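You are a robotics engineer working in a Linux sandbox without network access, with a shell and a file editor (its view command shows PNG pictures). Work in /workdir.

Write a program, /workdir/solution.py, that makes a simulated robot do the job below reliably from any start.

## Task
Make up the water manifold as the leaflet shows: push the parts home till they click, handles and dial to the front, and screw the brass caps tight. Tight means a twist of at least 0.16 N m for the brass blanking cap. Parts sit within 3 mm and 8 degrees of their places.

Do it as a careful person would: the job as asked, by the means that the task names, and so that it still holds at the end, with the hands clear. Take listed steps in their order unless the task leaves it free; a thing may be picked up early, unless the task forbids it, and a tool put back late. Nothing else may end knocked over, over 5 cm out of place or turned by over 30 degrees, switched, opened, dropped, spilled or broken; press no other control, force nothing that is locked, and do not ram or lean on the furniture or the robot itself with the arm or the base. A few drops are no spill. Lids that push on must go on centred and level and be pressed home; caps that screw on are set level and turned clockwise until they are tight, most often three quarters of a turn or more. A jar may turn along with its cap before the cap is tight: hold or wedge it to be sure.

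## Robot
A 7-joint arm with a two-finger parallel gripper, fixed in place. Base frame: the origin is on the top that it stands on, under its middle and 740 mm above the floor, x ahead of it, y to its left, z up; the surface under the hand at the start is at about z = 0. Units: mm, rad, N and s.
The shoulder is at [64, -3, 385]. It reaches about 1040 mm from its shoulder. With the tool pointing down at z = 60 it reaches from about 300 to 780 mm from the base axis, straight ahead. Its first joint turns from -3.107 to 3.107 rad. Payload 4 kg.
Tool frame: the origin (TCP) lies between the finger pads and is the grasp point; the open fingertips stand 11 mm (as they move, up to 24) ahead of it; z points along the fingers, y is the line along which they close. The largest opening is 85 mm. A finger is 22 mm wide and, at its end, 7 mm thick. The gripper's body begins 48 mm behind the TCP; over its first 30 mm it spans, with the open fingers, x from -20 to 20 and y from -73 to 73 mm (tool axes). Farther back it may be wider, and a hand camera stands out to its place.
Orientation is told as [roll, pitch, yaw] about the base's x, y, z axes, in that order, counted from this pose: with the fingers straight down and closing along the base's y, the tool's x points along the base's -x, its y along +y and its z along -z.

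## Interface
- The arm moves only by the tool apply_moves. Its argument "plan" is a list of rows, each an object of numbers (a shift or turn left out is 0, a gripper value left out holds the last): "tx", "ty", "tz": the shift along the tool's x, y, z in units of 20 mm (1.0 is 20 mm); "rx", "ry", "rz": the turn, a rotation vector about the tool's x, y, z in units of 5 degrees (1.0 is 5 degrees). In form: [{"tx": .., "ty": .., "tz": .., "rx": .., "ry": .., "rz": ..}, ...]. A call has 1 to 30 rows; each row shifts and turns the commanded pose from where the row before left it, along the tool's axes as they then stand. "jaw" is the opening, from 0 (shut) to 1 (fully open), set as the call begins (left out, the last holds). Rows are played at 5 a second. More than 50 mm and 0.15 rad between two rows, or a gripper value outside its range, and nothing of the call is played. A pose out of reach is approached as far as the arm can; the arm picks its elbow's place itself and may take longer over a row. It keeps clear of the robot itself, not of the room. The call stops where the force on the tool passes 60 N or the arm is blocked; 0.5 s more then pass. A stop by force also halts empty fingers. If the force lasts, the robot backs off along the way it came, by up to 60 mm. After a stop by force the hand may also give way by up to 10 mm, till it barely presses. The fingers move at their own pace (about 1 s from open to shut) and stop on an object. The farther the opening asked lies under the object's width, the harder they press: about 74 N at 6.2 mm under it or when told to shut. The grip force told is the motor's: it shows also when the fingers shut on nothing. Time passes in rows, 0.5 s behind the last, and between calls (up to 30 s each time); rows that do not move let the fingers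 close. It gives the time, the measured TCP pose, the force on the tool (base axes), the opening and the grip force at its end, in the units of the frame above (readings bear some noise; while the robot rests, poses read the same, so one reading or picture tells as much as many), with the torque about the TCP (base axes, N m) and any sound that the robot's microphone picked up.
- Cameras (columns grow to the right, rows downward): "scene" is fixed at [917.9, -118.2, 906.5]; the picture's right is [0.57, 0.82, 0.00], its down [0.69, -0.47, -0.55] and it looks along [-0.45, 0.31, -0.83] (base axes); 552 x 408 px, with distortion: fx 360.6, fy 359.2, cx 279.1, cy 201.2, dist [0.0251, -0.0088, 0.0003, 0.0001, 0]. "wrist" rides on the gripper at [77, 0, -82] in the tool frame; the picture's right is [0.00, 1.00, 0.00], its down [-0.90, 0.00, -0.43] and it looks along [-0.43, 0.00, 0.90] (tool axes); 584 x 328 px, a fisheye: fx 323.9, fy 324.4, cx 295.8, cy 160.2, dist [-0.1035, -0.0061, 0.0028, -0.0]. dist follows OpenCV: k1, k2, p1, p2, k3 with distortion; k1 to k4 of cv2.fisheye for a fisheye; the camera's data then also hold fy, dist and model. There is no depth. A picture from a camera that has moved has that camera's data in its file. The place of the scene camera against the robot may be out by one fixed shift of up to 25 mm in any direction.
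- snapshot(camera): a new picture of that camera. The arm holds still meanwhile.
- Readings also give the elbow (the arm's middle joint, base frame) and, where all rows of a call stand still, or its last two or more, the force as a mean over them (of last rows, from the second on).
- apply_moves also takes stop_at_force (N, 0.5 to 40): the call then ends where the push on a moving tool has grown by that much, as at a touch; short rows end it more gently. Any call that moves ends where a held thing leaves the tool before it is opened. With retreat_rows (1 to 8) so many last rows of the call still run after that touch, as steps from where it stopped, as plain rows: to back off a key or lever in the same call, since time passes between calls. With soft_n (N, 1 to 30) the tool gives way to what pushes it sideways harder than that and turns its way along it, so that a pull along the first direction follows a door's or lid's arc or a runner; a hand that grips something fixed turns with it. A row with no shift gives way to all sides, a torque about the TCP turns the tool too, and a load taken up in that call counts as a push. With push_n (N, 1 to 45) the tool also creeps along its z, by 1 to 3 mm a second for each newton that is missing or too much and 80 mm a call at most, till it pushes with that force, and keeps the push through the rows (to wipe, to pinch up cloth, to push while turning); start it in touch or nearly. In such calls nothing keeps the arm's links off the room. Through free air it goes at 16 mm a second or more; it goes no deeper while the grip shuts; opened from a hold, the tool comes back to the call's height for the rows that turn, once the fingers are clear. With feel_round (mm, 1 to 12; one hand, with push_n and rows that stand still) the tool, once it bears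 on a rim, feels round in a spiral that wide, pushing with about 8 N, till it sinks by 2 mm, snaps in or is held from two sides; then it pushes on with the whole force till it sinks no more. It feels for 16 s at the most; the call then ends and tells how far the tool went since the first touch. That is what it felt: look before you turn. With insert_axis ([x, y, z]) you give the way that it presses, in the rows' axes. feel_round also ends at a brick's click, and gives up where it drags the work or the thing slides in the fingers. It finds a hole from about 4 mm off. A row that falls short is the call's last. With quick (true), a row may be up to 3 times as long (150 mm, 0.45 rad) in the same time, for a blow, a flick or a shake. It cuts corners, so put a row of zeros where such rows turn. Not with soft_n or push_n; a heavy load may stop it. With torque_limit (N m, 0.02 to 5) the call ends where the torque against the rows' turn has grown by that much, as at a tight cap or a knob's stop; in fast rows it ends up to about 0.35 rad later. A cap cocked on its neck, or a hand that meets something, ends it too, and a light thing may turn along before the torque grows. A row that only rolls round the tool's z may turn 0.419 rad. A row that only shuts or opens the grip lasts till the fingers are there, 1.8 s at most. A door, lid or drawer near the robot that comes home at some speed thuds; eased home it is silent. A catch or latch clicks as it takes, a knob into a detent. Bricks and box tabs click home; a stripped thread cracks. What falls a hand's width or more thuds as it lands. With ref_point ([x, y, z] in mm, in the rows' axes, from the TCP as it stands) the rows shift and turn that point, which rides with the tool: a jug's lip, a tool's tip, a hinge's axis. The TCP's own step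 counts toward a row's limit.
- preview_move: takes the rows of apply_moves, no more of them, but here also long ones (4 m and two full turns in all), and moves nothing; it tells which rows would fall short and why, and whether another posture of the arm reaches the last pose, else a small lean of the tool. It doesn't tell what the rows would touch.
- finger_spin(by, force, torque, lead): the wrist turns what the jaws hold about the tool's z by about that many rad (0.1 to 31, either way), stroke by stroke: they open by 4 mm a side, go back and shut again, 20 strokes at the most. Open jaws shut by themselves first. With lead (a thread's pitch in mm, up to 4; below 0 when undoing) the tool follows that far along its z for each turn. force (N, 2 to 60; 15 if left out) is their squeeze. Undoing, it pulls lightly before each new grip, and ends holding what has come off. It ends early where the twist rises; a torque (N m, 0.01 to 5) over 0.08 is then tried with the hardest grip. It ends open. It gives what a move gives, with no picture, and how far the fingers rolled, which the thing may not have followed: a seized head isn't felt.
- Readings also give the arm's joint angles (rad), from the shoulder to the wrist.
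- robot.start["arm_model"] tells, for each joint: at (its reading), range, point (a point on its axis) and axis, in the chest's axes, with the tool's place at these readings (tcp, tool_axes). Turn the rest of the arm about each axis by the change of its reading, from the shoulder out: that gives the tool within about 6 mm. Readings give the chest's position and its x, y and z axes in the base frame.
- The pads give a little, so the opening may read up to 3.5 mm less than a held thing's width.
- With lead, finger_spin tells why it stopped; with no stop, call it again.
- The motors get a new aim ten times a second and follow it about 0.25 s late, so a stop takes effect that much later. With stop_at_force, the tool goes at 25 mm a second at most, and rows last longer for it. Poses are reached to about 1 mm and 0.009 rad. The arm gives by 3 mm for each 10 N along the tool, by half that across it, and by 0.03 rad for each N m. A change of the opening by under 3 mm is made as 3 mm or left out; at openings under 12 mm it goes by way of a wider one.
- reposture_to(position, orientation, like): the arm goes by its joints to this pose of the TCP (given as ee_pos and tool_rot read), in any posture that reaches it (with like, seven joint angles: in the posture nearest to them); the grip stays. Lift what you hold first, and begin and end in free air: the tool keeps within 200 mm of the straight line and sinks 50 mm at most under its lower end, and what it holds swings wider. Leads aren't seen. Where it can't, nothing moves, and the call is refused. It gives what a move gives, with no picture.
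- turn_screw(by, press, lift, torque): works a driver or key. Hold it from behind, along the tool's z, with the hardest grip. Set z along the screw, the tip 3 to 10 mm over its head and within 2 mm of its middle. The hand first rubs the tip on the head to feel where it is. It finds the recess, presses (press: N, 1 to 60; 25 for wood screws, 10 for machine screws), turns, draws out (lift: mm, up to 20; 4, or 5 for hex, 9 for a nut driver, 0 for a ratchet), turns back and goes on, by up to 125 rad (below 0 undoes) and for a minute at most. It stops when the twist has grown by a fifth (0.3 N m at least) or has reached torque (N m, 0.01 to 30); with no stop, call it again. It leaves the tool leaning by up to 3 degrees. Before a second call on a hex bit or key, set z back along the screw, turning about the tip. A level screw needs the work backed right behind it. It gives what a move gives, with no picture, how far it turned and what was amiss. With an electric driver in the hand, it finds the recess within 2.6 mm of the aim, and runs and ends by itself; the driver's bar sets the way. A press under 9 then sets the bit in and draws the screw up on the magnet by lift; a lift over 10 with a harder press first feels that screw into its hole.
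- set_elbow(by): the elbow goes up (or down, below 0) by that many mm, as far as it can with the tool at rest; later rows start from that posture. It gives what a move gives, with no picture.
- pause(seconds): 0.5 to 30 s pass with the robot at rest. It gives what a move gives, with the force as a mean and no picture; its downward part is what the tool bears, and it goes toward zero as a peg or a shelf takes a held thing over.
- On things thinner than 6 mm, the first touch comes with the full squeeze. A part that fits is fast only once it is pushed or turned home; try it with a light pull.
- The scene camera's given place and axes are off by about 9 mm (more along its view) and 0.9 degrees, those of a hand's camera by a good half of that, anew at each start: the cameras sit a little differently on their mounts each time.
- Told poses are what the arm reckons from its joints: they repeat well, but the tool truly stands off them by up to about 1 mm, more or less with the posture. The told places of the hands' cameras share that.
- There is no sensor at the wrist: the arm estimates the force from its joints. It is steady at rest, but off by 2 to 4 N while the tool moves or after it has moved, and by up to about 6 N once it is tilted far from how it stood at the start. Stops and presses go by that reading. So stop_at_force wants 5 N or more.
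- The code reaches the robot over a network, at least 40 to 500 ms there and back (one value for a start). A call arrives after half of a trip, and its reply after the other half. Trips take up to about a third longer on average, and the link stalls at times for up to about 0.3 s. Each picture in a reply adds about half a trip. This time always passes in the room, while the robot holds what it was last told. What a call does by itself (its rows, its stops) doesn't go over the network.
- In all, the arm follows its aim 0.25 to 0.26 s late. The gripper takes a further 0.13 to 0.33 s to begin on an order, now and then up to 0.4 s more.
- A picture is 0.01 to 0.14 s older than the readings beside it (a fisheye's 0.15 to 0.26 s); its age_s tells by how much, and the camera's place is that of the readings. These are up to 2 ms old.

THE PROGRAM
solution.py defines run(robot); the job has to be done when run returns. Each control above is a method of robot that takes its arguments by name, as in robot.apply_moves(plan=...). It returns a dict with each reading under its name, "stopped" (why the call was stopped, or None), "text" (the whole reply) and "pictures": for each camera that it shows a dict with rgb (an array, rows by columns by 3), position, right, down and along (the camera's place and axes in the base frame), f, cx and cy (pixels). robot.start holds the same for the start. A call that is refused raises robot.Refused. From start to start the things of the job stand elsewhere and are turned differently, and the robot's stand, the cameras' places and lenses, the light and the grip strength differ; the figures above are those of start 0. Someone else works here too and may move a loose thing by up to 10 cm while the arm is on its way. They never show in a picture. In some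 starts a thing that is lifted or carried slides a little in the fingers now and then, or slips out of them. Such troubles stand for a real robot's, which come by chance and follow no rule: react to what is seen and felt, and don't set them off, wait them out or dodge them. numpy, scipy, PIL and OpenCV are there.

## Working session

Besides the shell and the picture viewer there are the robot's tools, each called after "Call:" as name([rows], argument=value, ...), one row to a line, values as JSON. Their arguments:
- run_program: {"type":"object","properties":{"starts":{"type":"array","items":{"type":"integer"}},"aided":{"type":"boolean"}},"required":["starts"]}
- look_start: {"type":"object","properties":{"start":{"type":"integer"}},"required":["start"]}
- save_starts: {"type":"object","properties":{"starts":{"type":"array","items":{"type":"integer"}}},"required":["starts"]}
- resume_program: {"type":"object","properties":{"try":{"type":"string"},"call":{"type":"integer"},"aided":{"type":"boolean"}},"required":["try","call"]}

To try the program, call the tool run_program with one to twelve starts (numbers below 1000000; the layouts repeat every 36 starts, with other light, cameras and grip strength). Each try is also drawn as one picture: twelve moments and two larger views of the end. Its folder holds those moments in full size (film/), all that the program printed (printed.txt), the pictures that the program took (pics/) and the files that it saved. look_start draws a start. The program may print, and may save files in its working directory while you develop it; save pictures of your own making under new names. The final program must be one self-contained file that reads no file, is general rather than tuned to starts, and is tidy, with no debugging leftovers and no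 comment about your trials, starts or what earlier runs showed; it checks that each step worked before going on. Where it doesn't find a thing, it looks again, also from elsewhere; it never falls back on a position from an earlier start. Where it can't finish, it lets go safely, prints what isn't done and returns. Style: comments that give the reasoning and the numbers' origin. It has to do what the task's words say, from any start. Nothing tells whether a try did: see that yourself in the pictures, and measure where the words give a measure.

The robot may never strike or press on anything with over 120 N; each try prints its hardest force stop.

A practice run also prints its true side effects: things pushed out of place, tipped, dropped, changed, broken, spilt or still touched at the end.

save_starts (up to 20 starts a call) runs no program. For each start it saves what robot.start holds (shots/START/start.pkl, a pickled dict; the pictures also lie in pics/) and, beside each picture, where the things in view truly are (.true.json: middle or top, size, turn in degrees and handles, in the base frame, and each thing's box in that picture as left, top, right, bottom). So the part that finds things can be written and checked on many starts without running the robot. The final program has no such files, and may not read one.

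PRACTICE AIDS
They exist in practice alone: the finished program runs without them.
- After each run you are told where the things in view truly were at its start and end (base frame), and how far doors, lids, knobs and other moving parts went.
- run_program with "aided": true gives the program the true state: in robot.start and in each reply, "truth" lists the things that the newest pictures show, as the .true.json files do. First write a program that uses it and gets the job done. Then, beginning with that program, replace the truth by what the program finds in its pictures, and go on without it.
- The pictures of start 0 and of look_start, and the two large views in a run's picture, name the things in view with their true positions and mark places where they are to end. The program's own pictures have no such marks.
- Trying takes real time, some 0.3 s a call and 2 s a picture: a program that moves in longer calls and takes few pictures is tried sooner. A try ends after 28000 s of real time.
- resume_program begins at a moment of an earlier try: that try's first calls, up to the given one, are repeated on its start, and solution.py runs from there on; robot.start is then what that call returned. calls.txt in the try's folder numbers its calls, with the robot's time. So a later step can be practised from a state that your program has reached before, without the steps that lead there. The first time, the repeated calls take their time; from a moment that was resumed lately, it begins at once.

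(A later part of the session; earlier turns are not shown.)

```bash
cd /workdir; cat src/s3b_scene.py
```

```text
# ---------------------------------------------------------------------------- finding things

# Least matches with which a thing counts as seen.  Things that are really there score about twice
# as much; paint spots, shadows and the bench's edge may match in colour, but not in their edges.
LEAST_SCORE, LEAST_COLOUR, LEAST_EDGE = 0.5, 0.25, 0.36
CLOSE = 220             # distance for a close look, at which a pixel is 0.7 mm


class Scene:
    """Where the things are, as far as the pictures have shown."""

    def __init__(self, robot, parts):
        self.parts = parts
        self.manifold, self.rack, self.walls, self.leaflet = manifold(), rack(), walls(), leaflet()
        self.fixtures = [stand(), self.manifold, self.rack, self.leaflet]
        self.arm = Arm(robot, self.obstacles)
        self.camera = Camera(self.arm)

    def known(self, but=None):
        return [t for t in self.fixtures + self.parts if t.pose is not None and t is not but]

    def missing(self):
        return [part for part in self.parts if part.pose is None]

    def obstacles(self):
        if self.leaflet.pose is None:
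            return self.known() + [floor_space(290)] + [self.walls] * (self.walls.pose is not None)
        return self.known() + [self.walls] + [floor_space(100)] * bool(self.missing() and self.arm.load is None)

    def on_manifold(self, point):
        return carry(self.manifold.pose, np.array([point], float))[0]

    def proposals(self, thing, chart):
        """Poses worth trying for a thing, each with a bias for the likelier ones."""
        rests = list(thing.rests.values()) if isinstance(thing, Part) else [np.eye(4)]
        found = [(score, 0.15 * (rest is rests[0]), pose) for rest in rests for score, pose in chart.search(thing, rest)]
        found.sort(key=lambda item: -item[0] - item[1])
        found = [item[1:] for item in found[:4] if item[0] > max(LEAST_SCORE, found[0][0] - 0.35)]
        if isinstance(thing, Part):
            # What has come to lie on the board lies higher by the board's thickness.
            for i, (bias, pose) in enumerate(found):
                x, y, _ = (np.linalg.inv(self.manifold.pose) @ pose @ thing.bounds.pose)[:3, 3]
                found[i] = bias, shift(BOARD[2] * Z * (abs(x) < BOARD[0] and abs(y) < BOARD[1])) @ pose
        if thing.kind == "gauge":
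            found += [(0, pose @ turn(Z * np.pi)) for _, pose in found]
        if thing.kind == "pipe":
            # From above a standing pipe is too small for the chart, but it can only stand in a hole.
            found += [(0, shift(hole)) for hole in carry(self.manifold.pose, np.array(RACK_HOLES)) if chart.covers(hole)]
        if thing.pose is not None:
            found.append((0.25, thing.pose))
        return found

    def identify(self, thing, chart):
        """Gives the thing the pose that the chart's views bear out best, or None.  Tells whether it has one."""
        results, others = [], self.known(but=thing)
        for bias, thing.pose in self.proposals(thing, chart):
            if gaps([t for t in others if isinstance(t, Part)], thing.middle[None], 5)[0] < 3:
                continue
            views = [view for view in chart.views if view.shows(thing.middle[None], others)[0]] or chart.views
            views = sorted(views, key=lambda view: np.linalg.norm(view.eye - thing.middle))[:3]
            reach = 2 * chart.step
            colour, edge = refine(thing, views, others, (reach, reach, 0, 0.15), finest=reach / 20)
            if colour > LEAST_COLOUR and edge > LEAST_EDGE:
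                results.append((colour + edge + bias, thing.pose))
        thing.pose = max(results, key=lambda result: result[0])[1] if results else None
        return thing.pose is not None

    def survey(self):
        """Finds everything, from high above at first, and calibrates the camera on the way."""
        views = self.find_manifold()
        self.find_leaflet(views)
        for _ in range(2):
            close = []
            for spin in (0, -1.7, 1.7):
                upright = from_polar(to_polar(self.manifold.pose @ DOWN)[0], 400, 0, 0, 0, spin)
                close.append(self.camera.look(self.on_manifold(PORT_MOUTH * Z), 240, (upright @ self.camera.in_tool)[:3, 2], spin))
            if calibrate(self.camera, self.manifold, close, views) < 0.7:
                break
        else:
            raise Trouble("the ports do not show where they should, so the camera is not calibrated")
        self.rack.pose = self.walls.pose = self.manifold.pose
        refine(self.leaflet, views + close, self.known(but=self.leaflet), (24, 24, 0, 0.08), finest=1)
        # Only a slanting look tells the long pipes from the short ones.
        views.append(self.look_aslant(self.rack.middle + 40 * Z, 300, self.manifold.pose[:3, 1]))
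        self.find_parts(views + close)

    def look_aslant(self, target, distance, line):
        """Looks down at 27 degrees from the upright, along a level line, from the side away from the robot."""
        return self.camera.look(target, distance, unit(-Z - 0.5 * line * np.sign(line @ (target - SHOULDER))))

    def find_manifold(self):
        views = []
        # The walls are not known yet, but there is room straight ahead and where the arm stands now.
        for bearing in to_polar(self.arm.pose)[0] * np.array([0, 0.5, 1]):
            # Upright, the camera looks back at the near half of the bench; leaning, at the far half.
            for reach, lean in ((400, 0), (330, -28 * DEG)):
                self.arm.go(from_polar(bearing, reach, 420, 0, lean, 0), OPEN)
                views.append(self.camera.shoot())
            self.camera.learn_wood(views)
            if self.identify(self.manifold, Chart(views, self.known(), np.eye(4), ((-100, -750), (950, 750)), 8)):
                break
        else:
            raise Trouble("the manifold is not to be seen")
        # Only the small blue inlet tells its two ends apart, which wants a nearer look.
        views.append(self.camera.look(self.on_manifold(PORT_MOUTH * Z), 400))
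        results = []
        for self.manifold.pose in (self.manifold.pose, self.manifold.pose @ turn(Z * np.pi)):
            results.append((refine(self.manifold, views, [], (16, 16, 0, 0.05), finest=1)[0], self.manifold.pose))
        self.manifold.pose = self.rack.pose = self.walls.pose = max(results, key=lambda result: result[0])[1]
        return views

    def find_leaflet(self, views):
        """The leaflet stands behind the manifold.  It is the only tall thing, and it is easily pushed over."""
        for x in (0, -250, 250):
            try:
                views.append(self.camera.look(self.on_manifold((x, 230, 90)), 520))
            except NoWay:
                continue
            if self.identify(self.leaflet, Chart(views, self.known(), self.manifold.pose, ((-600, -100), (600, 600)), 12)):
                return
        raise Trouble("the leaflet is not to be seen")

    def find_parts(self, views, near=None):
        """Takes pictures of the bench, beginning near a point, until no part is missing."""
        near = self.manifold.middle if near is None else near
        self.spot_parts(views)
        for distance in (480, 300):
            cells = carry(self.manifold.pose, lattice(*(np.arange(a, b, 30) for a, b in list(zip(*BENCH))[:2]), [22]))
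            behind_card = ~in_sight(cells, self.leaflet.middle + 900 * Z, [self.leaflet])
            cells = cells[(gaps(self.known(), cells, 9) > 8) & ~behind_card]
            while self.missing():
                for view in views:
                    range_, drop = np.linalg.norm(cells - view.eye, axis=1), view.eye[2] - 22
                    seen = view.shows(cells, self.known(), rim=20) & (range_ < 1.4 * distance) & (range_ < 1.4 * drop)
                    cells = cells[~seen]
                if not len(cells):
                    break
                around = np.linalg.norm(cells[:, None] - cells, axis=-1) < distance / 3
                best = np.argmax(around.sum(1) ** 0.5 - np.linalg.norm(cells - near, axis=1) / 40)
                target, cells = cells[around[best]].mean(0), cells[np.linalg.norm(cells - cells[best], axis=1) > 65]
                try:
                    views = [self.camera.look(target, distance)]
                except NoWay:
                    continue
                self.spot_parts(views)
        if self.missing():
            raise Trouble("not to be seen: " + ", ".join(part.name for part in self.missing()))

    def spot_parts(self, views):
        if not views:
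            return
        chart = Chart(views, self.known(), self.manifold.pose, BENCH, 3.5)
        # A part that would also fit a piece of another one is sought after that one.
        order = ("valve", "coupler", "gauge", "cap", "pipe")
        for part in sorted(self.missing(), key=lambda part: (order.index(part.kind), -part.length)):
            if self.identify(part, chart):
                chart.cover(part)

    def bears_out(self, part, view):
        """False where the view shows the part's place well, and the part is not there."""
        seen = Thing(part.name, part.solids, part.pose)
        others = self.known(but=part)
        if Sketch(seen, view, others).share < 0.6:
            return True
        return refine(seen, [view], others, (5, 5, 0, 0), finest=1.5)[0] > 0.1

    def inspect(self, part):
        """Measures a loose part from close above.  Parts that have left their places are found anew."""
        for _ in range(3):
            if self.missing():
                self.find_parts([], self.arm.pose[:3, 3])
            middle = part.middle
            if part.kind == "pipe" and is_upright(part.pose):
                views = [self.look_aslant(middle, CLOSE, self.manifold.pose[:3, 1])]
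            else:
                views = [self.camera.look(middle, CLOSE)]
            if part.kind == "cap":
                views.append(self.look_aslant(middle, CLOSE, unit(np.cross(Z, middle - SHOULDER))))
            for other in self.parts:
                if (other is not part and not other.seated and np.linalg.norm(other.middle - middle) < 170
                        and not self.bears_out(other, views[0])):
                    other.pose = None
            self.identify(part, Chart(views, self.known(but=part), shift(middle * [1, 1, 0]), ((-90, -90), (90, 90)), 3))
            if not self.missing() and np.linalg.norm(part.middle - middle) < 40:
                if self.leans(part):
                    self.measure_lean(part, views)
                if part.kind == "cap" and is_upright(part.pose):
                    self.tell_cap_end(part, views)
                return
            self.find_parts(views, middle)
        raise Trouble(f"a close look does not bear out the {part.name}")

    def leans(self, part):
        """Whether a part touches something else, and so may not rest as it would on the bare bench."""
        in_rack = part.kind == "pipe" and is_upright(part.pose)
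        return not in_rack and gaps(self.known(but=part), carry(part.pose, part.skin), 3).min() < 1.5

    def measure_lean(self, part, views):
        """Finds how high and at what slant such a part lies, from looks at both of its sides."""
        across = heading(np.arctan2(*part.pose[1::-1, 2]) + np.pi / 2)
        views = views + [self.camera.look(part.middle, CLOSE, unit(side * across - Z)) for side in (-0.6, 0.6)]
        others, results = self.known(but=part), []
        level = part.pose
        for rise, reach in ((0, (4, 4, 4, 0.08)), (18, (12, 12, 20, 0.16))):
            part.pose = shift(Z * rise) @ level
            slant = 0 if is_upright(level) else reach[2] / 40
            results.append((sum(refine(part, views, others, reach, finest=0.5, slant=slant)), part.pose))
        part.pose = max(results, key=lambda result: result[0])[1]
        print("  lean", part.name, [(round(r, 2), (q - level)[:3, 3].round(1), q[2, 2].round(2)) for r, q in results], part.middle.round(1))

    def tell_cap_end(self, cap, views):
        """A cap has the same outline either way up, but upside down the rim of its floor shows in its mouth."""
        foot, scores = shift(cap.middle - Z * cap.length / 2), [0]
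        floor = Thing("floor", [rod(2.5, 2.6, 12.7, "polished")], foot)
        for view in views:
            sketch, eye = Sketch(floor, view, self.known(but=cap)), view.eye - foot[:3, 3]
            in_mouth = sketch.outline + (eye - sketch.outline) * (cap.length - 2.5) / (eye[2] - 2.5)
            sketch.length *= np.hypot(*in_mouth[:, :2].T) < 10
            if np.count_nonzero(sketch.length) > 5:
                scores.append(sketch.edge_match(np.array([shift(d) @ foot for d in lattice(*[(-1, 0, 1)] * 2, [0])])).max())
        print(f"  cap end {np.round(scores, 2)}")
        cap.pose = foot @ cap.rests["upside down" if max(scores) > 0.55 else "standing"]

    def looks_at_seat(self, part, from_above):
        """Sets of views of a seated part; each is only taken when it is asked for."""
        for slants in [(0,)] * from_above + [(-0.6, 0.6), (-0.9, 0, 0.9)]:
            yield [self.camera.look(part.middle, CLOSE, unit(s * self.manifold.pose[:3, 1] - Z)) for s in slants]

    def measure_depth(self, cap):
        """How far a seated cap has gone down its thread.  One that is not there counts as lost."""
        for views in self.looks_at_seat(cap, from_above=False):
            cap.pose = shift(-Z * CAP_TRAVEL / 2) @ cap.seat
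            colour, edge = refine(cap, views, self.known(but=cap), (3, 3, 10, 0))
            print(f"  cap at {(cap.pose - cap.seat)[:3, 3].round(1)} colour {colour:.2f} edge {edge:.2f}")
            if colour > LEAST_COLOUR and edge > LEAST_EDGE:
                cap.pose[:2, 3] = cap.seat[:2, 3]
                return cap.seat[2, 3] - cap.pose[2, 3]
        cap.pose, cap.seated = None, False
        raise Trouble("the cap does not show on its valve")

    def measure_front(self, part):
        """How far a seated valve or gauge is turned from the front.  One that is not there counts as lost."""
        # From straight above a valve's lever shows best, unless a cap hides it; the gauge's faces do not show.
        capped = any(other.base is part and other.seated for other in self.parts)
        for views in self.looks_at_seat(part, from_above=part.kind == "valve" and not capped):
            mark, body = Thing("mark", part.solids[-2:]), Thing("body", part.solids[:-2], part.seat)
            others, results = self.known(but=part) + [body], []
            for angle in range(0, 360, 12):
                mark.pose = part.seat @ turn(Z * angle * DEG)
                sketches = [Sketch(mark, view, others) for view in views]
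                results.append((sum(s.colour_match(mark.pose) + s.edge_match(mark.pose) for s in sketches), mark.pose))
            mark.pose = max(results, key=lambda result: result[0])[1]
            colour, edge = refine(mark, views, others, (4, 4, 0, 0.3), finest=0.05)
            angle = difference(part.seat, mark.pose)[1][2]
            print(f"  front {part.name}: {angle / DEG:.1f} colour {colour:.2f} edge {edge:.2f}")
            if colour > LEAST_COLOUR and edge > LEAST_EDGE:
                part.pose = part.seat @ turn(Z * angle)
                return angle
        part.pose, part.seated = None, False
        raise Trouble(f"the {part.name} does not show on its seat")
```

```bash
cd /workdir; cat src/s4_plan.py
```

```text
# ---------------------------------------------------------------------------- holds and places

HOVER = 90              # the hand waits this far behind a hold, where the camera sees the part well
ABOVE = 45              # a carried part stops this far above its place, clear of any socket's rim
BENCH_GAP = 2           # left between the fingertips and the bench
TOUCH = 7               # a push that is surely a touch: the force reading drifts by up to 4 N
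FIRM = 54               # above the firmest push fit (45 N) and below the arm's own stop (60 N)
PUSH = 40               # how far a part is pushed out of a tight spot at one go
STROKE = 90 * DEG       # the jaws then feel a cap's axis from two sides, at a stroke's two ends


class Hold:
    """A tool pose that grips a part; part_pose is the part's pose, maybe taken end for end."""

    def __init__(self, tool, part_pose, width, cost=0):
        self.tool, self.part_pose, self.width, self.cost = tool, part_pose, width, cost
        self.opening = None
        self.lifted = shift(Z * 30) @ tool

    @property
    def hover(self):
        return self.tool @ shift(-Z * HOVER)

    def tool_for(self, part_pose):
        return part_pose @ np.linalg.inv(self.part_pose) @ self.tool


def leaning_tools(closing, lean):
    """Both tool orientations that close along a direction and lean about it."""
    level = unit(np.cross(closing, Z))
    z = np.cross(closing, level) * np.cos(lean) - level * np.sin(lean)
    return [frame((0, 0, 0), z, np.cross(side * closing, z)) for side in (1, -1)]


def upright_holds(part, pose):
    """Holds from above on a part that stands on one of its ends."""
    width, depth = part.top_hold
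    upside_down = pose[2, 2] < 0
    if upside_down and part.kind == "valve":
        width, depth = 27, 18
    top = carry(pose, np.array([Z * (0 if upside_down else part.length)]))[0]
    sides = [(bearing * DEG, width, 0) for bearing in range(0, 180, 15)]
    if part.kind == "gauge":
        # It is held by its two faces, or else by its rim.
        sides = [(yaw_of(pose), width, 0), (yaw_of(pose) + np.pi / 2, 50, 0.5)]
    for (bearing, width, cost), lean in itertools.product(sides, np.arange(-60, 61, 15) * DEG):
        for tool in leaning_tools(heading(bearing), lean):
            tip = top + (tool[:3, 2] - Z) * depth / 2
            tip[2] = max(tip[2], top[2] - part.length + BENCH_GAP + 1 + 11 * abs(np.sin(lean)))
            yield Hold(shift(tip) @ tool @ shift(-Z * fingertip(width)), pose, width, cost + abs(lean) * 3)


def pinch(part, pose, middle, closing, width, leans, cost=0, deep=True):
    """Holds round a point of a lying part.  The fingertips go down to what it lies on, or only 4 mm past the point."""
    ground = max(carry(pose, part.skin)[:, 2].min(), 0) + BENCH_GAP + 4 * (part.kind == "cap")
    for lean in np.array(leans) * DEG:
        for tool in leaning_tools(closing, lean):
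            # With the pads' ends at the point, their lowest corner would stand this far above the ground.
            room = middle[2] - 11 * abs(tool[2, 0]) - (width / 2 + 13) * abs(closing[2]) - ground
            down = unit(closing * closing[2] - Z)
            tip = middle + 11 * (tool[:3, 2] - down * (down @ tool[:3, 2]))
            tip += down * (room / -down[2] if deep else 4 - 11 * abs(np.sin(lean)))
            if deep or room > 4 - 11 * abs(np.sin(lean)):
                yield Hold(shift(tip) @ tool @ shift(-Z * fingertip(width)), pose, width,
                           cost + 4 * max(0, abs(lean) - 50 * DEG))


def lying_holds(part, pose, loose):
    """Holds on a lying part.  Leaning towards its upper end lets the hand stand it up."""
    axis = pose[:3, 2]
    across = unit(np.cross(Z, axis))
    places = [(pose[:3, 3] + axis * along + across * offset * np.sign(across @ pose[:3, 0]), width, offset)
              for along, width, offset in part.pinches]
    yield from pinch(part, pose, places[0][0], across, places[0][1], range(-60, 61, 5))
    if not loose:
        return
    # What lies against a fixture may still be had near one end, by a shallow grip, by a hand that
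    # tilts so that one finger stays above the fixture, or from end to end.
    leans = range(-60, 61, 15)
    for i, (middle, width, offset) in enumerate(places):
        is_round = width < 35
        for tilt in (0, -12, 12, -24, 24) if is_round else (0,):
            closing = turn(axis * tilt * DEG)[:3, :3] @ across
            cost = 0.3 + 0.4 * i + abs(tilt) / 20
            yield from pinch(part, pose, middle, closing, width, leans, cost + 0.5, deep=False)
            if i and not tilt:
                yield from pinch(part, pose, middle, closing, width, leans, cost)
    if part.kind == "gauge":
        for angle in (-50, -25, 25, 50):
            yield from pinch(part, pose, places[0][0], turn(Z * angle * DEG)[:3, :3] @ across, 50, leans, 0.5)
    elif part.length < 70:
        for side, deep in itertools.product((0, -6, 6), (True, False)):
            middle = pose[:3, 3] + axis * part.length / 2 + across * side
            yield from pinch(part, pose, middle, axis, part.length, leans, 1 + abs(side) / 10 + 0.5 * (not deep), deep)


def holds(part, pose, loose=False):
    """The holds in which the jaws square a part up for fitting; loose ones only serve to move it."""
    if is_upright(pose):
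        return list(upright_holds(part, pose))
    ends = [pose, pose @ upside_down(part.length)] if part.reversible else [pose]
    return [hold for end in ends for hold in lying_holds(part, end, loose)]


class Planner:
    """Chooses how to hold a part and where to take it."""

    def __init__(self, arm):
        self.arm = arm
        self.tried = []             # tool poses of the present step's earlier tries

    def cost(self, tool):
        """The arm's strain at a pose; a new try prefers other poses than those that have failed."""
        like = [difference(tool, other) for other in self.tried]
        return strain(tool) + 2 * sum(np.linalg.norm(move) < 25 and np.linalg.norm(spin) < 0.3 for move, spin in like)

    def is_free(self, tools, opening, part, margin):
        lowest = carry(np.array(tools), hand_points(opening))[..., 2].min()
        return lowest > BENCH_GAP - 1 and self.arm.clearance(tools, opening, ignore=[part], limit=margin).min() >= margin

    def free_holds(self, part, candidates, margin):
        """The holds that the hand can come down to and lift from, with cost and opening, cheapest first."""
        found = []
        for hold in candidates:
            hold.cost += max(self.cost(hold.tool), strain(hold.hover), strain(shift(Z * 40) @ hold.tool))
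            way = [hold.tool @ shift(-Z * back) for back in (0, 20, 45, HOVER)]
            for extra, cost in ((20, 0), (11, 1), (7, 2)):
                hold.opening = min(hold.width + extra, OPEN)
                if (hold.cost < np.inf and self.is_free(way[:1], hold.opening, part, margin)
                        and self.is_free(way[1:], hold.opening, part, margin)):
                    if not self.is_free([shift(Z * up) @ hold.tool for up in (20, 45, 70)], hold.opening, part, margin):
                        # Under the robot's plate, say, the only way out is the way in.
                        hold.lifted, cost = hold.hover, cost + 3
                    hold.cost += cost
                    found.append(hold)
                    break
        return sorted(found, key=lambda hold: hold.cost)

    def placings(self, part, hold, poses, margin):
        """Of (cost, pose) pairs those to which the hold can bring the part, with the arm's cost added."""
        options = []
        for cost, placed in poses:
            tool = hold.tool_for(placed)
            spin = to_polar(tool)[5]
            cost += self.cost(tool) + 4 * max(0, lean_of(tool) - 45 * DEG)
            options.append((cost + 0.25 * abs(spin - to_polar(hold.tool)[5]) + 0.3 * abs(spin), placed))
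        for cost, placed in sorted(options, key=lambda option: option[0]):
            way = [shift(Z * up) @ hold.tool_for(placed) for up in (1, 15, 35, 60)]
            if cost < np.inf and self.is_free(way, min(hold.width + 12, OPEN), part, margin):
                yield cost, placed

    def rehearse(self, part, hold, places, start):
        """The first of the places that the arm can go through with, and its state there; or None."""
        arm, way_in_and_out = self.arm, straight(hold.hover, hold.tool, 30) + straight(hold.tool, hold.lifted, 30)
        try:
            gripping = arm.joints.track(arm.plan(*start, hold.hover, hold.opening)[2], way_in_and_out)
        except NoWay:
            return None
        load = carry(np.linalg.inv(hold.tool) @ hold.part_pose, part.skin)
        for placed in places if gripping is not None else ():
            above = shift(Z * ABOVE) @ hold.tool_for(placed)
            try:
                angles = arm.plan(hold.lifted, gripping, above, hold.width, load, ignore=[part])[2]
            except NoWay:
                continue
            if arm.joints.track(angles, [hold.tool_for(placed)]) is not None:
                return placed, (above, angles)
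        return None

    def fitting(self, part, pose, seat, start, margin):
        """A hold on the part at this pose, and the pose in which that puts it on its seat; or None."""
        # With more lean than this the hand would lie on the manifold.
        candidates = [h for h in holds(part, pose) if lean_of(h.tool_for(seat)) < 71 * DEG]
        turns = [((part.has_front and angle != 0) * (0.8 + abs(angle) / 180), seat @ turn(Z * angle * DEG))
                 for angle in range(-180, 180, 15)]
        options = []
        for hold in self.free_holds(part, candidates, margin)[:24]:
            places = list(itertools.islice(self.placings(part, hold, turns, margin), 7))[::3]
            if places:
                options.append((hold.cost + places[0][0], hold, [placed for _, placed in places]))
        for _, hold, places in sorted(options, key=lambda option: option[0])[:8]:
            result = self.rehearse(part, hold, places, start)
            if result:
                return hold, result[0]
        return None

    def spots(self, part, bench):
        """Places round the manifold with room for a part and for the hand, the handiest first."""
        points = carry(bench, lattice(np.arange(-440, 450, 40), np.arange(-240, 250, 40), [20]))
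        room = gaps([t for t in self.arm.obstacles() if t is not part], points, 130)
        radius = np.hypot(*(points - SHOULDER)[:, :2].T)
        cost = np.abs(radius - 520) / 100 + (130 - room) / 30 + np.linalg.norm(points - part.middle, axis=1) / 500
        chosen = []
        for i in np.argsort(cost):
            if room[i] > 55 and all(np.linalg.norm(points[i] - other) > 100 for other in chosen):
                chosen.append(points[i])
        return [point * [1, 1, 0] for point in chosen[:6]]

    def resting(self, part, seat, bench, start, margin):
        """A hold and a place on the bench from which the part can then be fitted; or None."""
        candidates = self.free_holds(part, holds(part, part.pose, loose=True), margin)
        for spot, hold in itertools.product(self.spots(part, bench), candidates[:4] + candidates[4:40:6]):
            poses = []
            for rest, yaw, roll in itertools.product(part.rests, range(0, 360, 30), range(0, 360, 30)):
                placed = shift(spot) @ turn(Z * yaw * DEG) @ part.rests[rest] @ turn(Z * roll * DEG)
                tool = hold.tool_for(placed)
                rolls = rest == "lying" and not part.has_front
                if rest in part.handy and (roll == 0 or rolls) and abs(tool[2, 1]) < abs(hold.tool[2, 1]) + 0.25 and lean_of(tool) < 66 * DEG:
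                    # The next hold is easiest with the part's upper end towards the robot.
                    poses.append((1 + placed[:3, 2] @ unit(spot - SHOULDER * [1, 1, 0]), placed))
            for _, placed in itertools.islice(self.placings(part, hold, poses, 8), 3):
                result = self.rehearse(part, hold, [placed], start)
                if result and self.fitting(part, placed, seat, result[1], 7):
                    return hold, placed
        return None

    def pushing(self, part):
        """For a part that no hold fits, the poses between which the shut fingertips push it into the open; or None."""
        things, skin = [t for t in self.arm.obstacles() if t is not part], carry(part.pose, part.skin)
        ways = []
        for way in map(heading, np.arctan2(*part.pose[1::-1, 2]) + np.arange(0, 360, 20) * DEG):
            rooms = gaps(things, skin + 2 * Z + np.linspace(0, PUSH, 5)[:, None, None] * way, 30)
            if rooms.min() > rooms[0].min() - 1.5:
                radius = np.hypot(*(part.middle + PUSH * way - SHOULDER)[:2])
                ways.append((abs(radius - 520) / 15 - rooms[-1].mean(), way))
        leans = [np.eye(4)] + [turn(heading(a * DEG) * lean * DEG) for lean in (20, 35, 50) for a in range(0, 360, 45)]
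        tips = hand_points(0)[hand_points(0)[:, 2] > 0] - fingertip(0) * Z
        for _, way in sorted(ways, key=lambda option: option[0]):
            rear, options = skin[skin @ way < (skin @ way).min() + 4], []
            for lean, spin, side in itertools.product(leans, range(4), (0, -7, 7)):
                tool = lean @ frame((0, 0, 0), -Z, way) @ turn(Z * spin * np.pi / 2)
                tip = rear.mean(0) + side * np.cross(Z, way) - 19 * way
                tip[2] = max(rear[:, 2].min() - 8, skin[:, 2].min(), 0) + 3.5 - carry(tool, tips)[:, 2].min()
                tool = shift(tip) @ tool @ shift(-Z * fingertip(0))
                options.append((self.cost(tool) + lean_of(tool) + abs(side) / 10, tool))
            for cost, tool in sorted(options, key=lambda option: option[0]):
                path = straight(tool, shift((PUSH + 10) * way) @ tool, 12)
                if (cost < np.inf and self.is_free(path + [shift(Z * 30) @ path[-1]], 0, part, 2)
                        and self.is_free([shift(Z * up) @ tool for up in (0, 15, 30)], 0, None, 2) and strain(path[-1]) < np.inf):
                    return tool, path[-1]
        return None

    def pressing(self, part):
        """The tool pose in which the shut fingertips rest on a seated part's upper end."""
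        top, options = carry(part.pose, part.length * Z[None])[0], []
        # Close to the robot the hand has to lean.  It then pushes with the long outer edge of one
        # fingertip, and that edge has to lie across the gauge's round head.
        for yaw in (90, 270) if part.kind == "gauge" else range(0, 360, 15):
            for lean in np.arange(-30, 31, 10) * DEG:
                tool = (shift(top) @ turn(Z * (yaw_of(part.pose) + yaw * DEG)) @ DOWN @ turn(X * lean)
                        @ shift([0, -7 * np.sign(lean), -fingertip(0)]))
                spin = to_polar(tool)[5]
                cost = max(self.cost(tool), strain(shift(-Z * FIRM * SPRING) @ tool)) + 4 * abs(lean)
                options.append((cost + 0.3 * abs(spin) + 0.3 * abs(spin - to_polar(self.arm.pose)[5]), tool))
        for cost, tool in sorted(options, key=lambda option: option[0]):
            if cost < np.inf and self.is_free([tool, shift(Z * 30) @ tool], 0, part, 5):
                return tool
        raise NoWay(f"the hand cannot get on top of the {part.name}")

    def turning(self, part, angle):
        """A hold on a seated part, and the tool poses that turn it by the angle, or by as much of it as they can."""
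        holds = [h for h in upright_holds(part, part.pose) if lean_of(h.tool) < 31 * DEG]
        holds = self.free_holds(part, holds, 4)
        for share in (1, 0.5, 0.25):
            steps = np.sign(angle) * spaced(0, abs(share * angle), 0.12)[1:]
            # Seen from above the tool's spin runs clockwise.
            for hold in sorted(holds, key=lambda h: h.cost + abs(to_polar(h.tool)[5] - share * angle / 2)):
                path = [hold.tool_for(part.pose @ turn(Z * step)) for step in steps]
                if (abs(to_polar(hold.tool)[5] - share * angle) < 2.6 and max(map(strain, path)) < np.inf
                        and self.is_free(path, hold.opening, part, 4)):
                    return hold, path
        raise NoWay(f"the hand cannot turn the {part.name}")

    def screwing(self, cap):
        """An upright hold at which a stroke begins; it is deep enough for all of the cap's way down."""
        options, width = [], cap.top_hold[0]
        for yaw in range(0, 360, 15):
            tool = shift(Z * (fingertip(width) - 2.5)) @ cap.seat @ turn(Z * yaw * DEG) @ DOWN
            # The last joint is kept away from its ends, where the others would have to help it.
            options.append((self.cost(tool) + abs(to_polar(tool)[5] + STROKE / 2), Hold(tool, cap.seat, width)))
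        for cost, hold in sorted(options, key=lambda option: option[0]):
            hold.opening = width + 10
            way = [shift(Z * 30) @ hold.tool] + [hold.tool @ turn(Z * a) for a in spaced(0, STROKE, 0.3)]
            if cost < np.inf and self.arm.clearance(way, hold.opening, ignore=[cap, cap.base]).min() > 3:
                return hold
        raise NoWay("the hand cannot get on top of the cap")
```

```bash
cd /workdir; cat src/s5_job.py; cat src/d_wrap.py
```

```text
# ---------------------------------------------------------------------------- the job

TIGHT = 0.3                     # N m: the 0.16 that is asked for, and the wrist's friction
TRIES = 4
FRONT_TOLERANCE = 4 * DEG       # 8 degrees are allowed; a look is good to about 1


def kit():
    """The parts in the leaflet's order, each with its port's place and the height of its foot."""
    pipes = [pipe("long pipe", 96), pipe("short pipe", 66), pipe("long pipe", 96), pipe("short pipe", 66)]
    fittings = [valve("blue"), valve("red"), valve("green"), coupler()]
    ends = [cap(), cap(), cap(), gauge()]
    for x, lower, middle, upper in zip(PORTS, pipes, fittings, ends):
        lower.place = x, PORT_FLOOR
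        middle.place = x, PORT_FLOOR + lower.length - SOCKET_DEPTH
        upper.place = x, middle.place[1] + middle.length - (CAP_SET if upper.kind == "cap" else SOCKET_DEPTH)
        upper.base = middle
    # The red valve is the lowest, so its cap goes on while its neighbours leave the most room.
    return pipes + fittings + [ends[1], ends[0], ends[2], ends[3]]


class Job:
    def __init__(self, robot):
        self.parts = kit()
        self.scene = Scene(robot, self.parts)
        self.arm, self.camera = self.scene.arm, self.scene.camera
        self.planner = Planner(self.arm)
        self.held = None            # the part in the hand, and the hold with which it was taken
        self.done = []
        self.clicks_due = 0         # how many clicks the present step has to make
        self.pushes_unanswered = 0  # how often it has given the firmest push and heard no click

    def run(self):
        self.persist(self.scene.survey)
        for part in self.parts:
            part.seat = self.scene.manifold.pose @ shift([part.place[0], 0, part.place[1]]) @ turn(-Z * np.pi / 2)
        for part in self.parts:
            self.arm.sounds, self.planner.tried = "", []
            self.clicks_due, self.pushes_unanswered = int(part.kind != "cap"), 0
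            self.persist(self.mount, part)
            self.done.append(part)

    def persist(self, step, *arguments):
        """Tries a step until it works.  Every try begins with an empty hand and a new look."""
        for tries_left in reversed(range(TRIES)):
            try:
                return step(*arguments)
            except Trouble as trouble:
                print("trouble:", trouble)
                self.recover()
                if not tries_left:
                    raise

    def mount(self, part):
        if part.kind == "cap" and (part.seated or "pop" in self.arm.sounds):
            self.restore_valve(part)
        for _ in range(6):
            if not part.seated:
                self.bring(part)
        if not part.seated:
            raise Trouble(f"the {part.name} is still not within the hand's reach")
        if part.kind == "cap":
            self.screw(part)
        else:
            self.secure(part)

    # ------------------------------------------------------------------------ carrying

    def bring(self, part):
        """Sets the part loosely on its seat or, if it lies awkwardly for that, gets it to a better spot."""
        self.scene.inspect(part)
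        # The hand keeps ample room round it, and less only where it has to.
        if not (any(self.put_on_seat(part, margin) or self.put_aside(part, margin) for margin in (7, 2.5))
                or self.push_out(part) or self.put_aside(part, 1)):
            raise Trouble(f"the hand finds no hold on the {part.name}")

    def put_on_seat(self, part, margin):
        start = self.arm.pose, self.arm.angles
        plan = not self.scene.leans(part) and self.planner.fitting(part, part.pose, part.seat, start, margin)
        if plan:
            self.pick(part, plan[0])
            self.insert(plan[1])
        return bool(plan)

    def push_out(self, part):
        plan = self.planner.pushing(part)
        if plan:
            print("push", part.name, plan[0][:3, 3].round(), plan[1][:3, 3].round())
            self.planner.tried.append(plan[0])
            self.arm.go(shift(Z * 30) @ plan[0], 0)
            self.arm.feel(self.arm.aim(plan[0]), TOUCH, step=3)
            self.arm.feel(shift((plan[1] - plan[0])[:3, 3]) @ self.arm.pose, TOUCH + 2)
            self.arm.move(shift(Z * 30) @ self.arm.pose)
        return bool(plan)

    def put_aside(self, part, margin):
        plan = self.planner.resting(part, part.seat, self.scene.manifold.pose, (self.arm.pose, self.arm.angles), margin)
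        if plan:
            self.pick(part, plan[0])
            self.set_down(plan[1])
        return bool(plan)

    def pick(self, part, hold):
        arm = self.arm
        self.planner.tried.append(hold.tool)
        arm.go(hold.hover, hold.opening)
        if not self.scene.bears_out(part, self.camera.shoot()):
            part.pose = None
            raise Trouble(f"the {part.name} is no longer where it was")
        # The fingertips may well meet the bench at the very end.
        touched = arm.feel(hold.tool @ shift(-Z * 12), TOUCH + 2) or arm.feel(arm.aim(hold.tool), TOUCH + 2, step=3)
        if touched and np.linalg.norm(difference(arm.measured, hold.tool)[0]) > 4:
            arm.move(hold.hover)
            raise Trouble(f"the hand met something on its way to the {part.name}")
        arm.grip(0)
        if abs(arm.width - hold.width + 1) > 4:
            width = arm.width
            arm.grip(hold.opening)
            arm.move(hold.hover)
            raise Trouble(f"the jaws closed to {width:.0f} mm, which is not the {part.name}")
        # The jaws have centred the part between them; the other way it lies as far off as the hand stands.
        hold.tool = hold.tool @ shift(difference(hold.tool, arm.measured)[0] * [1, 0, 1])
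        hold.width = arm.width
        self.held, part.pose, part.seated = (part, hold), None, False
        arm.load = carry(np.linalg.inv(hold.tool) @ hold.part_pose, part.skin)
        if arm.feel(hold.lifted, 25):
            raise Trouble(f"the {part.name} is caught")

    def carry_to(self, placed):
        """Carries the held part to above a pose.  Returns the tool pose that puts it there."""
        part, hold = self.held
        goal = hold.tool_for(placed)
        self.planner.tried.append(goal)
        self.arm.go(shift(Z * ABOVE) @ goal)
        if self.arm.width < hold.width - 4:
            raise Trouble(f"the {part.name} has slipped out")
        return goal

    def release(self, placed):
        arm = self.arm
        part, hold = self.held
        arm.grip(min(hold.width + 13, OPEN))
        self.held, arm.load, part.pose = None, None, placed
        arm.move(shift(Z * 60) @ arm.pose)

    def set_down(self, placed):
        goal = self.carry_to(placed)
        self.arm.feel(shift(Z * 4) @ goal, TOUCH) or self.arm.feel(shift(-Z * 8) @ goal, TOUCH, step=2)
        self.release(placed)

    def insert(self, placed):
        """Lowers the held part into its socket, or a cap over its thread, and lets go."""
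        arm = self.arm
        part = self.held[0]
        goal = self.carry_to(placed)
        if part.kind == "cap":
            # The thread pulls a cap to its middle, and the hand would then pull the valve askew.
            # So the cap is let go half way on, and slides down the rest by itself.
            heights, entered = (20, 12, 7.5, 2.5), 4
        else:
            # A push fit slides freely up to its last millimetre.
            heights, entered = (36, 29, 7), 14

        def height():
            return arm.measured[2, 3] - goal[2, 3]

        for stage in heights:
            touched = arm.feel(arm.aim(shift(Z * stage) @ goal), TOUCH - (stage < 5), step=1.5 if stage < 5 else 3)
            if touched:
                break
            last = (arm.measured - goal)[:2, 3].round(1) if stage != heights[-1] else last
        print(f"  insert {part.name}: touched {touched} at {(arm.measured - goal)[:3, 3].round(1)} F {arm.force}", locals().get("last"))
        if touched and height() > entered and part.kind != "cap":
            arm.play([arm.pose] * 5, push_n=10, feel_round=6, insert_axis=(-arm.pose[2, :3]).tolist())
            print("  feel_round", arm.reading["stopped"], (arm.measured - goal)[:3, 3].round(1))
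            arm.pose = arm.measured
        if touched and height() > entered:
            arm.move(shift(Z * 30) @ arm.pose)
            raise Trouble(f"the {part.name} does not go onto its seat")
        part.seated, part.turned = True, 0
        self.release(placed.copy())

    def recover(self):
        """Leaves the hand empty and in free air.  A part that it still holds is put back where it was."""
        arm = self.arm
        arm.pose = arm.measured
        if self.held:
            part, hold = self.held
            try:
                if arm.width > hold.width - 4 and arm.opening == 0:
                    self.set_down(hold.part_pose)
            except Trouble as trouble:
                print("trouble:", trouble)
        if self.held or arm.opening < arm.width - 1:
            self.held, arm.load = None, None
            arm.grip(min(arm.width + 13, OPEN))
        if arm.pose[2, 3] < 280:
            ways = [straight(arm.pose, goal, 17) for goal in (shift(Z * 50) @ arm.pose, arm.pose @ shift(-Z * 50))]
            arm.play(max(ways, key=lambda way: arm.clearance(way, round(arm.width), limit=10).sum()))

    # ------------------------------------------------------------------------ making fast

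    @property
    def open_joints(self):
        """How many push fits have yet to click.  One that is pulled askew comes apart with a pop."""
        return self.clicks_due + self.arm.sounds.count("pop") - self.arm.sounds.count("snap")

    def take_top(self, part, hold):
        """Brings the open jaws round the upper end of a seated part."""
        arm, depth = self.arm, part.top_hold[1]
        self.planner.tried.append(hold.tool)
        arm.go(shift(Z * (depth + 25)) @ hold.tool, hold.opening)
        if arm.feel(shift(Z * 10) @ hold.tool, TOUCH + 2) or arm.feel(arm.aim(hold.tool), TOUCH + 2):
            raise Trouble(f"the hand met something at the {part.name}")

    def leave_top(self, part):
        self.arm.move(shift(Z * (part.top_hold[1] + 25)) @ self.arm.pose)

    def secure(self, part):
        """Turns a seated part to the front and presses it home."""
        if part.has_front:
            self.turn_to_front(part)
        if self.open_joints > 0:
            self.press(part)
            if part.has_front and abs(self.scene.measure_front(part)) > 1.5 * FRONT_TOLERANCE:
                raise Trouble(f"the {part.name} has turned under the push")

    def turn_to_front(self, part):
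        arm = self.arm
        for _ in range(8):
            error, fast = self.scene.measure_front(part), self.open_joints <= 0
            if abs(error) < FRONT_TOLERANCE * (1.5 if fast else 1):
                return
            hold, path = self.planner.turning(part, -error)
            self.take_top(part, hold)
            arm.grip(0 if fast else hold.width - 4)
            print("  width", arm.width)
            # A part that has clicked does not turn, so it is drawn out of its catch first.
            while self.open_joints <= 0 and arm.pose[2, 3] < hold.tool[2, 3] + 15:
                arm.play([shift(Z * 1.5) @ arm.pose] * 2)
            if self.open_joints <= 0:
                raise Trouble(f"the {part.name} does not come out of its catch")
            arm.follow([shift(Z * 3 * fast) @ pose for pose in path])
            arm.grip(hold.opening)
            self.leave_top(part)
        raise Trouble(f"the {part.name} does not turn to the front")

    def press(self, part):
        """Pushes on the part's upper end with the shut fingertips until all joints below have clicked."""
        arm = self.arm
        tool = self.planner.pressing(part)
        self.planner.tried.append(tool)
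        arm.go(shift(Z * 32) @ tool, 0)
        touched = arm.feel(shift(Z * 6) @ tool, TOUCH)
        idle = arm.force
        if not (touched or arm.feel(arm.aim(shift(-Z * 9) @ tool), TOUCH, step=2)):
            part.pose, part.seated = None, False
            raise Trouble(f"the {part.name} is not on its seat")
        first, drift, log = arm.pose, np.zeros(3), []
        while self.open_joints > 0 and arm.force[2] < FIRM - 2:
            if not -4 < arm.measured[2, 3] - tool[2, 3] < 12 or arm.pose[2, 3] < tool[2, 3] - 35:
                break
            # The arm gives sideways under a push, and 5 N from the side undo a joint.  So the hand
            # follows the side force, and goes on drifting that way (it takes 0.5 mm for each N).
            side = (arm.force - idle) * [1, 1, 0]
            drift = (drift + 0.12 * side).clip(-1.5, 1.5)
            down = min(7, FIRM - arm.force[2]) * SPRING
            if arm.play([shift(drift + 0.2 * side - Z * down) @ arm.pose] * 2):
                break
            log.append(f"{arm.measured[2, 3] - tool[2, 3]:.1f}/{(arm.force - idle).round().astype(int).tolist()}")
        height = arm.measured[2, 3] - tool[2, 3]
        print(f"  press {part.name}: lean {lean_of(tool) / DEG:.0f}", *log, (arm.measured - tool)[:2, 3].round(1), arm.sounds)
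        arm.follow(straight(arm.pose, first, 6) + straight(first, shift(Z * 32) @ first, 12))
        if abs(height) > 3.5:
            raise Trouble(f"the {part.name} stands {height:.0f} mm off its height")
        if self.open_joints > 0:
            # Two clicks at once may sound as one, so what stays silent under two such pushes is home.
            self.pushes_unanswered += 1
            if self.pushes_unanswered < 2:
                raise Trouble(f"the {part.name} has not clicked")
            self.clicks_due -= self.open_joints

    def spin(self, cap):
        """Turns a cap on its valve, stroke by stroke.  Tells whether the twist rose to TIGHT.

        A hand that is 1 mm off the cap's axis wrenches the valve out of its catch.  But shut jaws
        pull the hand onto that axis, so it is learnt from where they stand, at each end of each stroke.
        """
        arm, hold = self.arm, self.planner.screwing(cap)
        self.take_top(cap, hold)
        start, stroke = hold.tool, turn(Z * STROKE)
        free_run = 2 * np.pi * CAP_TRAVEL / PITCH - 0.8
        pops, tight = arm.sounds.count("pop"), False

        def centred(share):
            closing = arm.measured[:3, 1]
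            print(f"   {cap.turned:.1f} off {(arm.measured - start)[:3, 3].round(1)} F {arm.force} w {arm.width} c {(start - hold.tool)[:2, 3].round(1)} {arm.sounds}")
            return shift(share * closing * (closing @ (arm.measured - start)[:3, 3])) @ start

        for pose in (stroke, np.eye(4)):
            arm.roll(start @ pose)
            arm.grip(hold.width - 3)
            start = centred(1)
            arm.grip(hold.opening)
        while not tight and cap.turned < free_run + 8 and arm.sounds.count("pop") == pops:
            arm.roll(start)
            arm.grip(hold.width - 3)
            if arm.width < hold.width - 2.5:
                break
            start = centred(0.3)
            if cap.turned < free_run - 0.1:
                # This light grip slips before it could strip a thread that is tight sooner.
                angle = min(STROKE, free_run - cap.turned)
                arm.roll(start @ turn(Z * angle) @ shift(Z * PITCH * angle / (2 * np.pi)))
                start = centred(0.3)
            else:
                angle = 1
                tight = "torque asked for" in (arm.call("finger_spin", by=angle, torque=TIGHT, lead=PITCH) or "")
                arm.pose, arm.opening = arm.measured, arm.width
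                print(f"  finger_spin {arm.reading['fingers rolled']} {arm.reading['stopped']} {arm.sounds}")
            cap.turned += angle
            arm.grip(hold.opening)
        arm.grip(hold.opening)
        self.leave_top(cap)
        return tight and arm.sounds.count("pop") == pops

    def screw(self, cap):
        """Screws a cap tight, and checks that it has gone down its thread and that its valve has held."""
        pops = self.arm.sounds.count("pop")
        tight = self.spin(cap)
        depth = self.scene.measure_depth(cap)
        if self.arm.sounds.count("pop") > pops or not self.valve_holds(cap):
            cap.turned -= STROKE
            raise Trouble(f"the {cap.base.name} has come loose")
        if depth < CAP_TRAVEL - 3:
            self.take_off(cap)
            raise Trouble("the cap has not gone down its thread")
        if not tight:
            cap.turned -= 4
            raise Trouble("the cap does not get tight")

    def valve_holds(self, cap):
        return self.open_joints <= 0 and abs(self.scene.measure_front(cap.base)) < 1.75 * FRONT_TOLERANCE

    def restore_valve(self, cap):
        """Fits a valve anew that has come loose or turned.  It does not click home with its cap on."""
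        if not self.valve_holds(cap):
            if cap.seated:
                self.take_off(cap)
            self.secure(cap.base)

    def take_off(self, cap):
        """Unscrews a cap and sets it on the bench.  Under a push a loose valve follows by about a third."""
        arm, hold = self.arm, self.planner.screwing(cap)
        self.take_top(cap, hold)
        for _ in range(int(2 * max(cap.turned, 0) / STROKE) + 4):
            arm.roll(hold.tool @ turn(Z * STROKE))
            arm.grip(0)
            arm.play([arm.pose] * 2 + straight(arm.pose, hold.tool, 30), push_n=12)
            arm.pose = arm.measured
            arm.grip(hold.opening)
            arm.move(hold.tool)
        self.leave_top(cap)
        cap.pose, cap.turned = cap.seat.copy(), 0
        if not any(self.put_aside(cap, margin) for margin in (7, 2.5)):
            raise Trouble("the hand finds no way to take the cap off")


def run(robot):
    job = Job(robot)
    try:
        job.run()
    except Trouble:
        print("not done:", ", ".join(part.name for part in job.parts if part not in job.done))
    else:
        print("the manifold is made up")


# ---- dev only: logging
import time, traceback, pickle
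class Proxy:
    def __init__(s, robot):
        s.r=robot; s.Refused=robot.Refused; s.start=robot.start; s.n=0; s.shots=[]; s.last=robot.start; s.log=open('log.txt','w'); s.truth=None
    def __getattr__(s,name):
        f=getattr(s.r,name)
        def g(**k):
            s.n+=1; rep=f(**k)
            if name=='snapshot':
                p=dict(rep['pictures']['wrist']); p['png']=cv2.imencode('.png',np.asarray(p.pop('rgb'))[:,:,::-1])[1]
                who=[f.name for f in traceback.extract_stack()[:-1] if f.name not in('shoot','look','g','persist','run','mount','<module>','_run','inner')]
                s.shots.append(dict(label='/'.join(who[-2:]),pic=p,width=s.last['gripper_width'],truth=rep.get('truth'),n=s.n)); s.truth=rep.get('truth')
                s.log.write('#%d snapshot %d %s\n'%(s.n,len(s.shots)-1,s.shots[-1]['label']))
            elif 'ee_pos' in rep:
                s.last=rep; o={a:b for a,b in k.items() if a!='plan'}
                s.log.write('#%d %.1f %s%s %s p=%s F=%s w=%.1f q=%s %s %s\n'%(s.n,rep['t'],name,len(k['plan']) if 'plan' in k else '',o or '',rep['ee_pos'],rep['ft_force'],rep['gripper_width'],np.round(rep['joint angles'],1).tolist(),rep.get('heard') or '',rep['stopped'] or ('OUT OF REACH' if 'out of reach' in rep['text'] else '')))
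            s.log.flush()
            return rep
        return g
_print=print; RESUMED=False
def run(robot):
    global print
    rb=Proxy(robot); job=Job(rb); short=[]
    def print(*a):
        m=' '.join(map(str,a)); rb.log.write('>> '+m+'\n')
        if not m.startswith(' ') or 'press' in m and RESUMED: _print('#%d'%rb.n,m[:250])
    poses=[]
    shoot=job.camera.shoot
    def logged():
        v=shoot(); poses.append([(t.name,t.pose,getattr(t,'seated',0)) for t in job.scene.fixtures+job.parts]); return v
    job.camera.shoot=logged
    try:
        job.run(); print('DONE t=%.0f cpu=%.0f pics=%d'%(rb.last['t'],time.process_time(),len(rb.shots)))
    except Trouble:
        print('not done:',', '.join(p.name for p in job.parts if p not in job.done))
    except Exception:
        _print(traceback.format_exc()[-900:])
    finally:
        pickle.dump(dict(shots=rb.shots,poses=poses,mount=job.camera.mount,in_tool=job.camera.in_tool,wood=job.camera.wood,start={k:v for k,v in rb.start.items() if k!='pictures'}),open('data.pkl','wb'))
```

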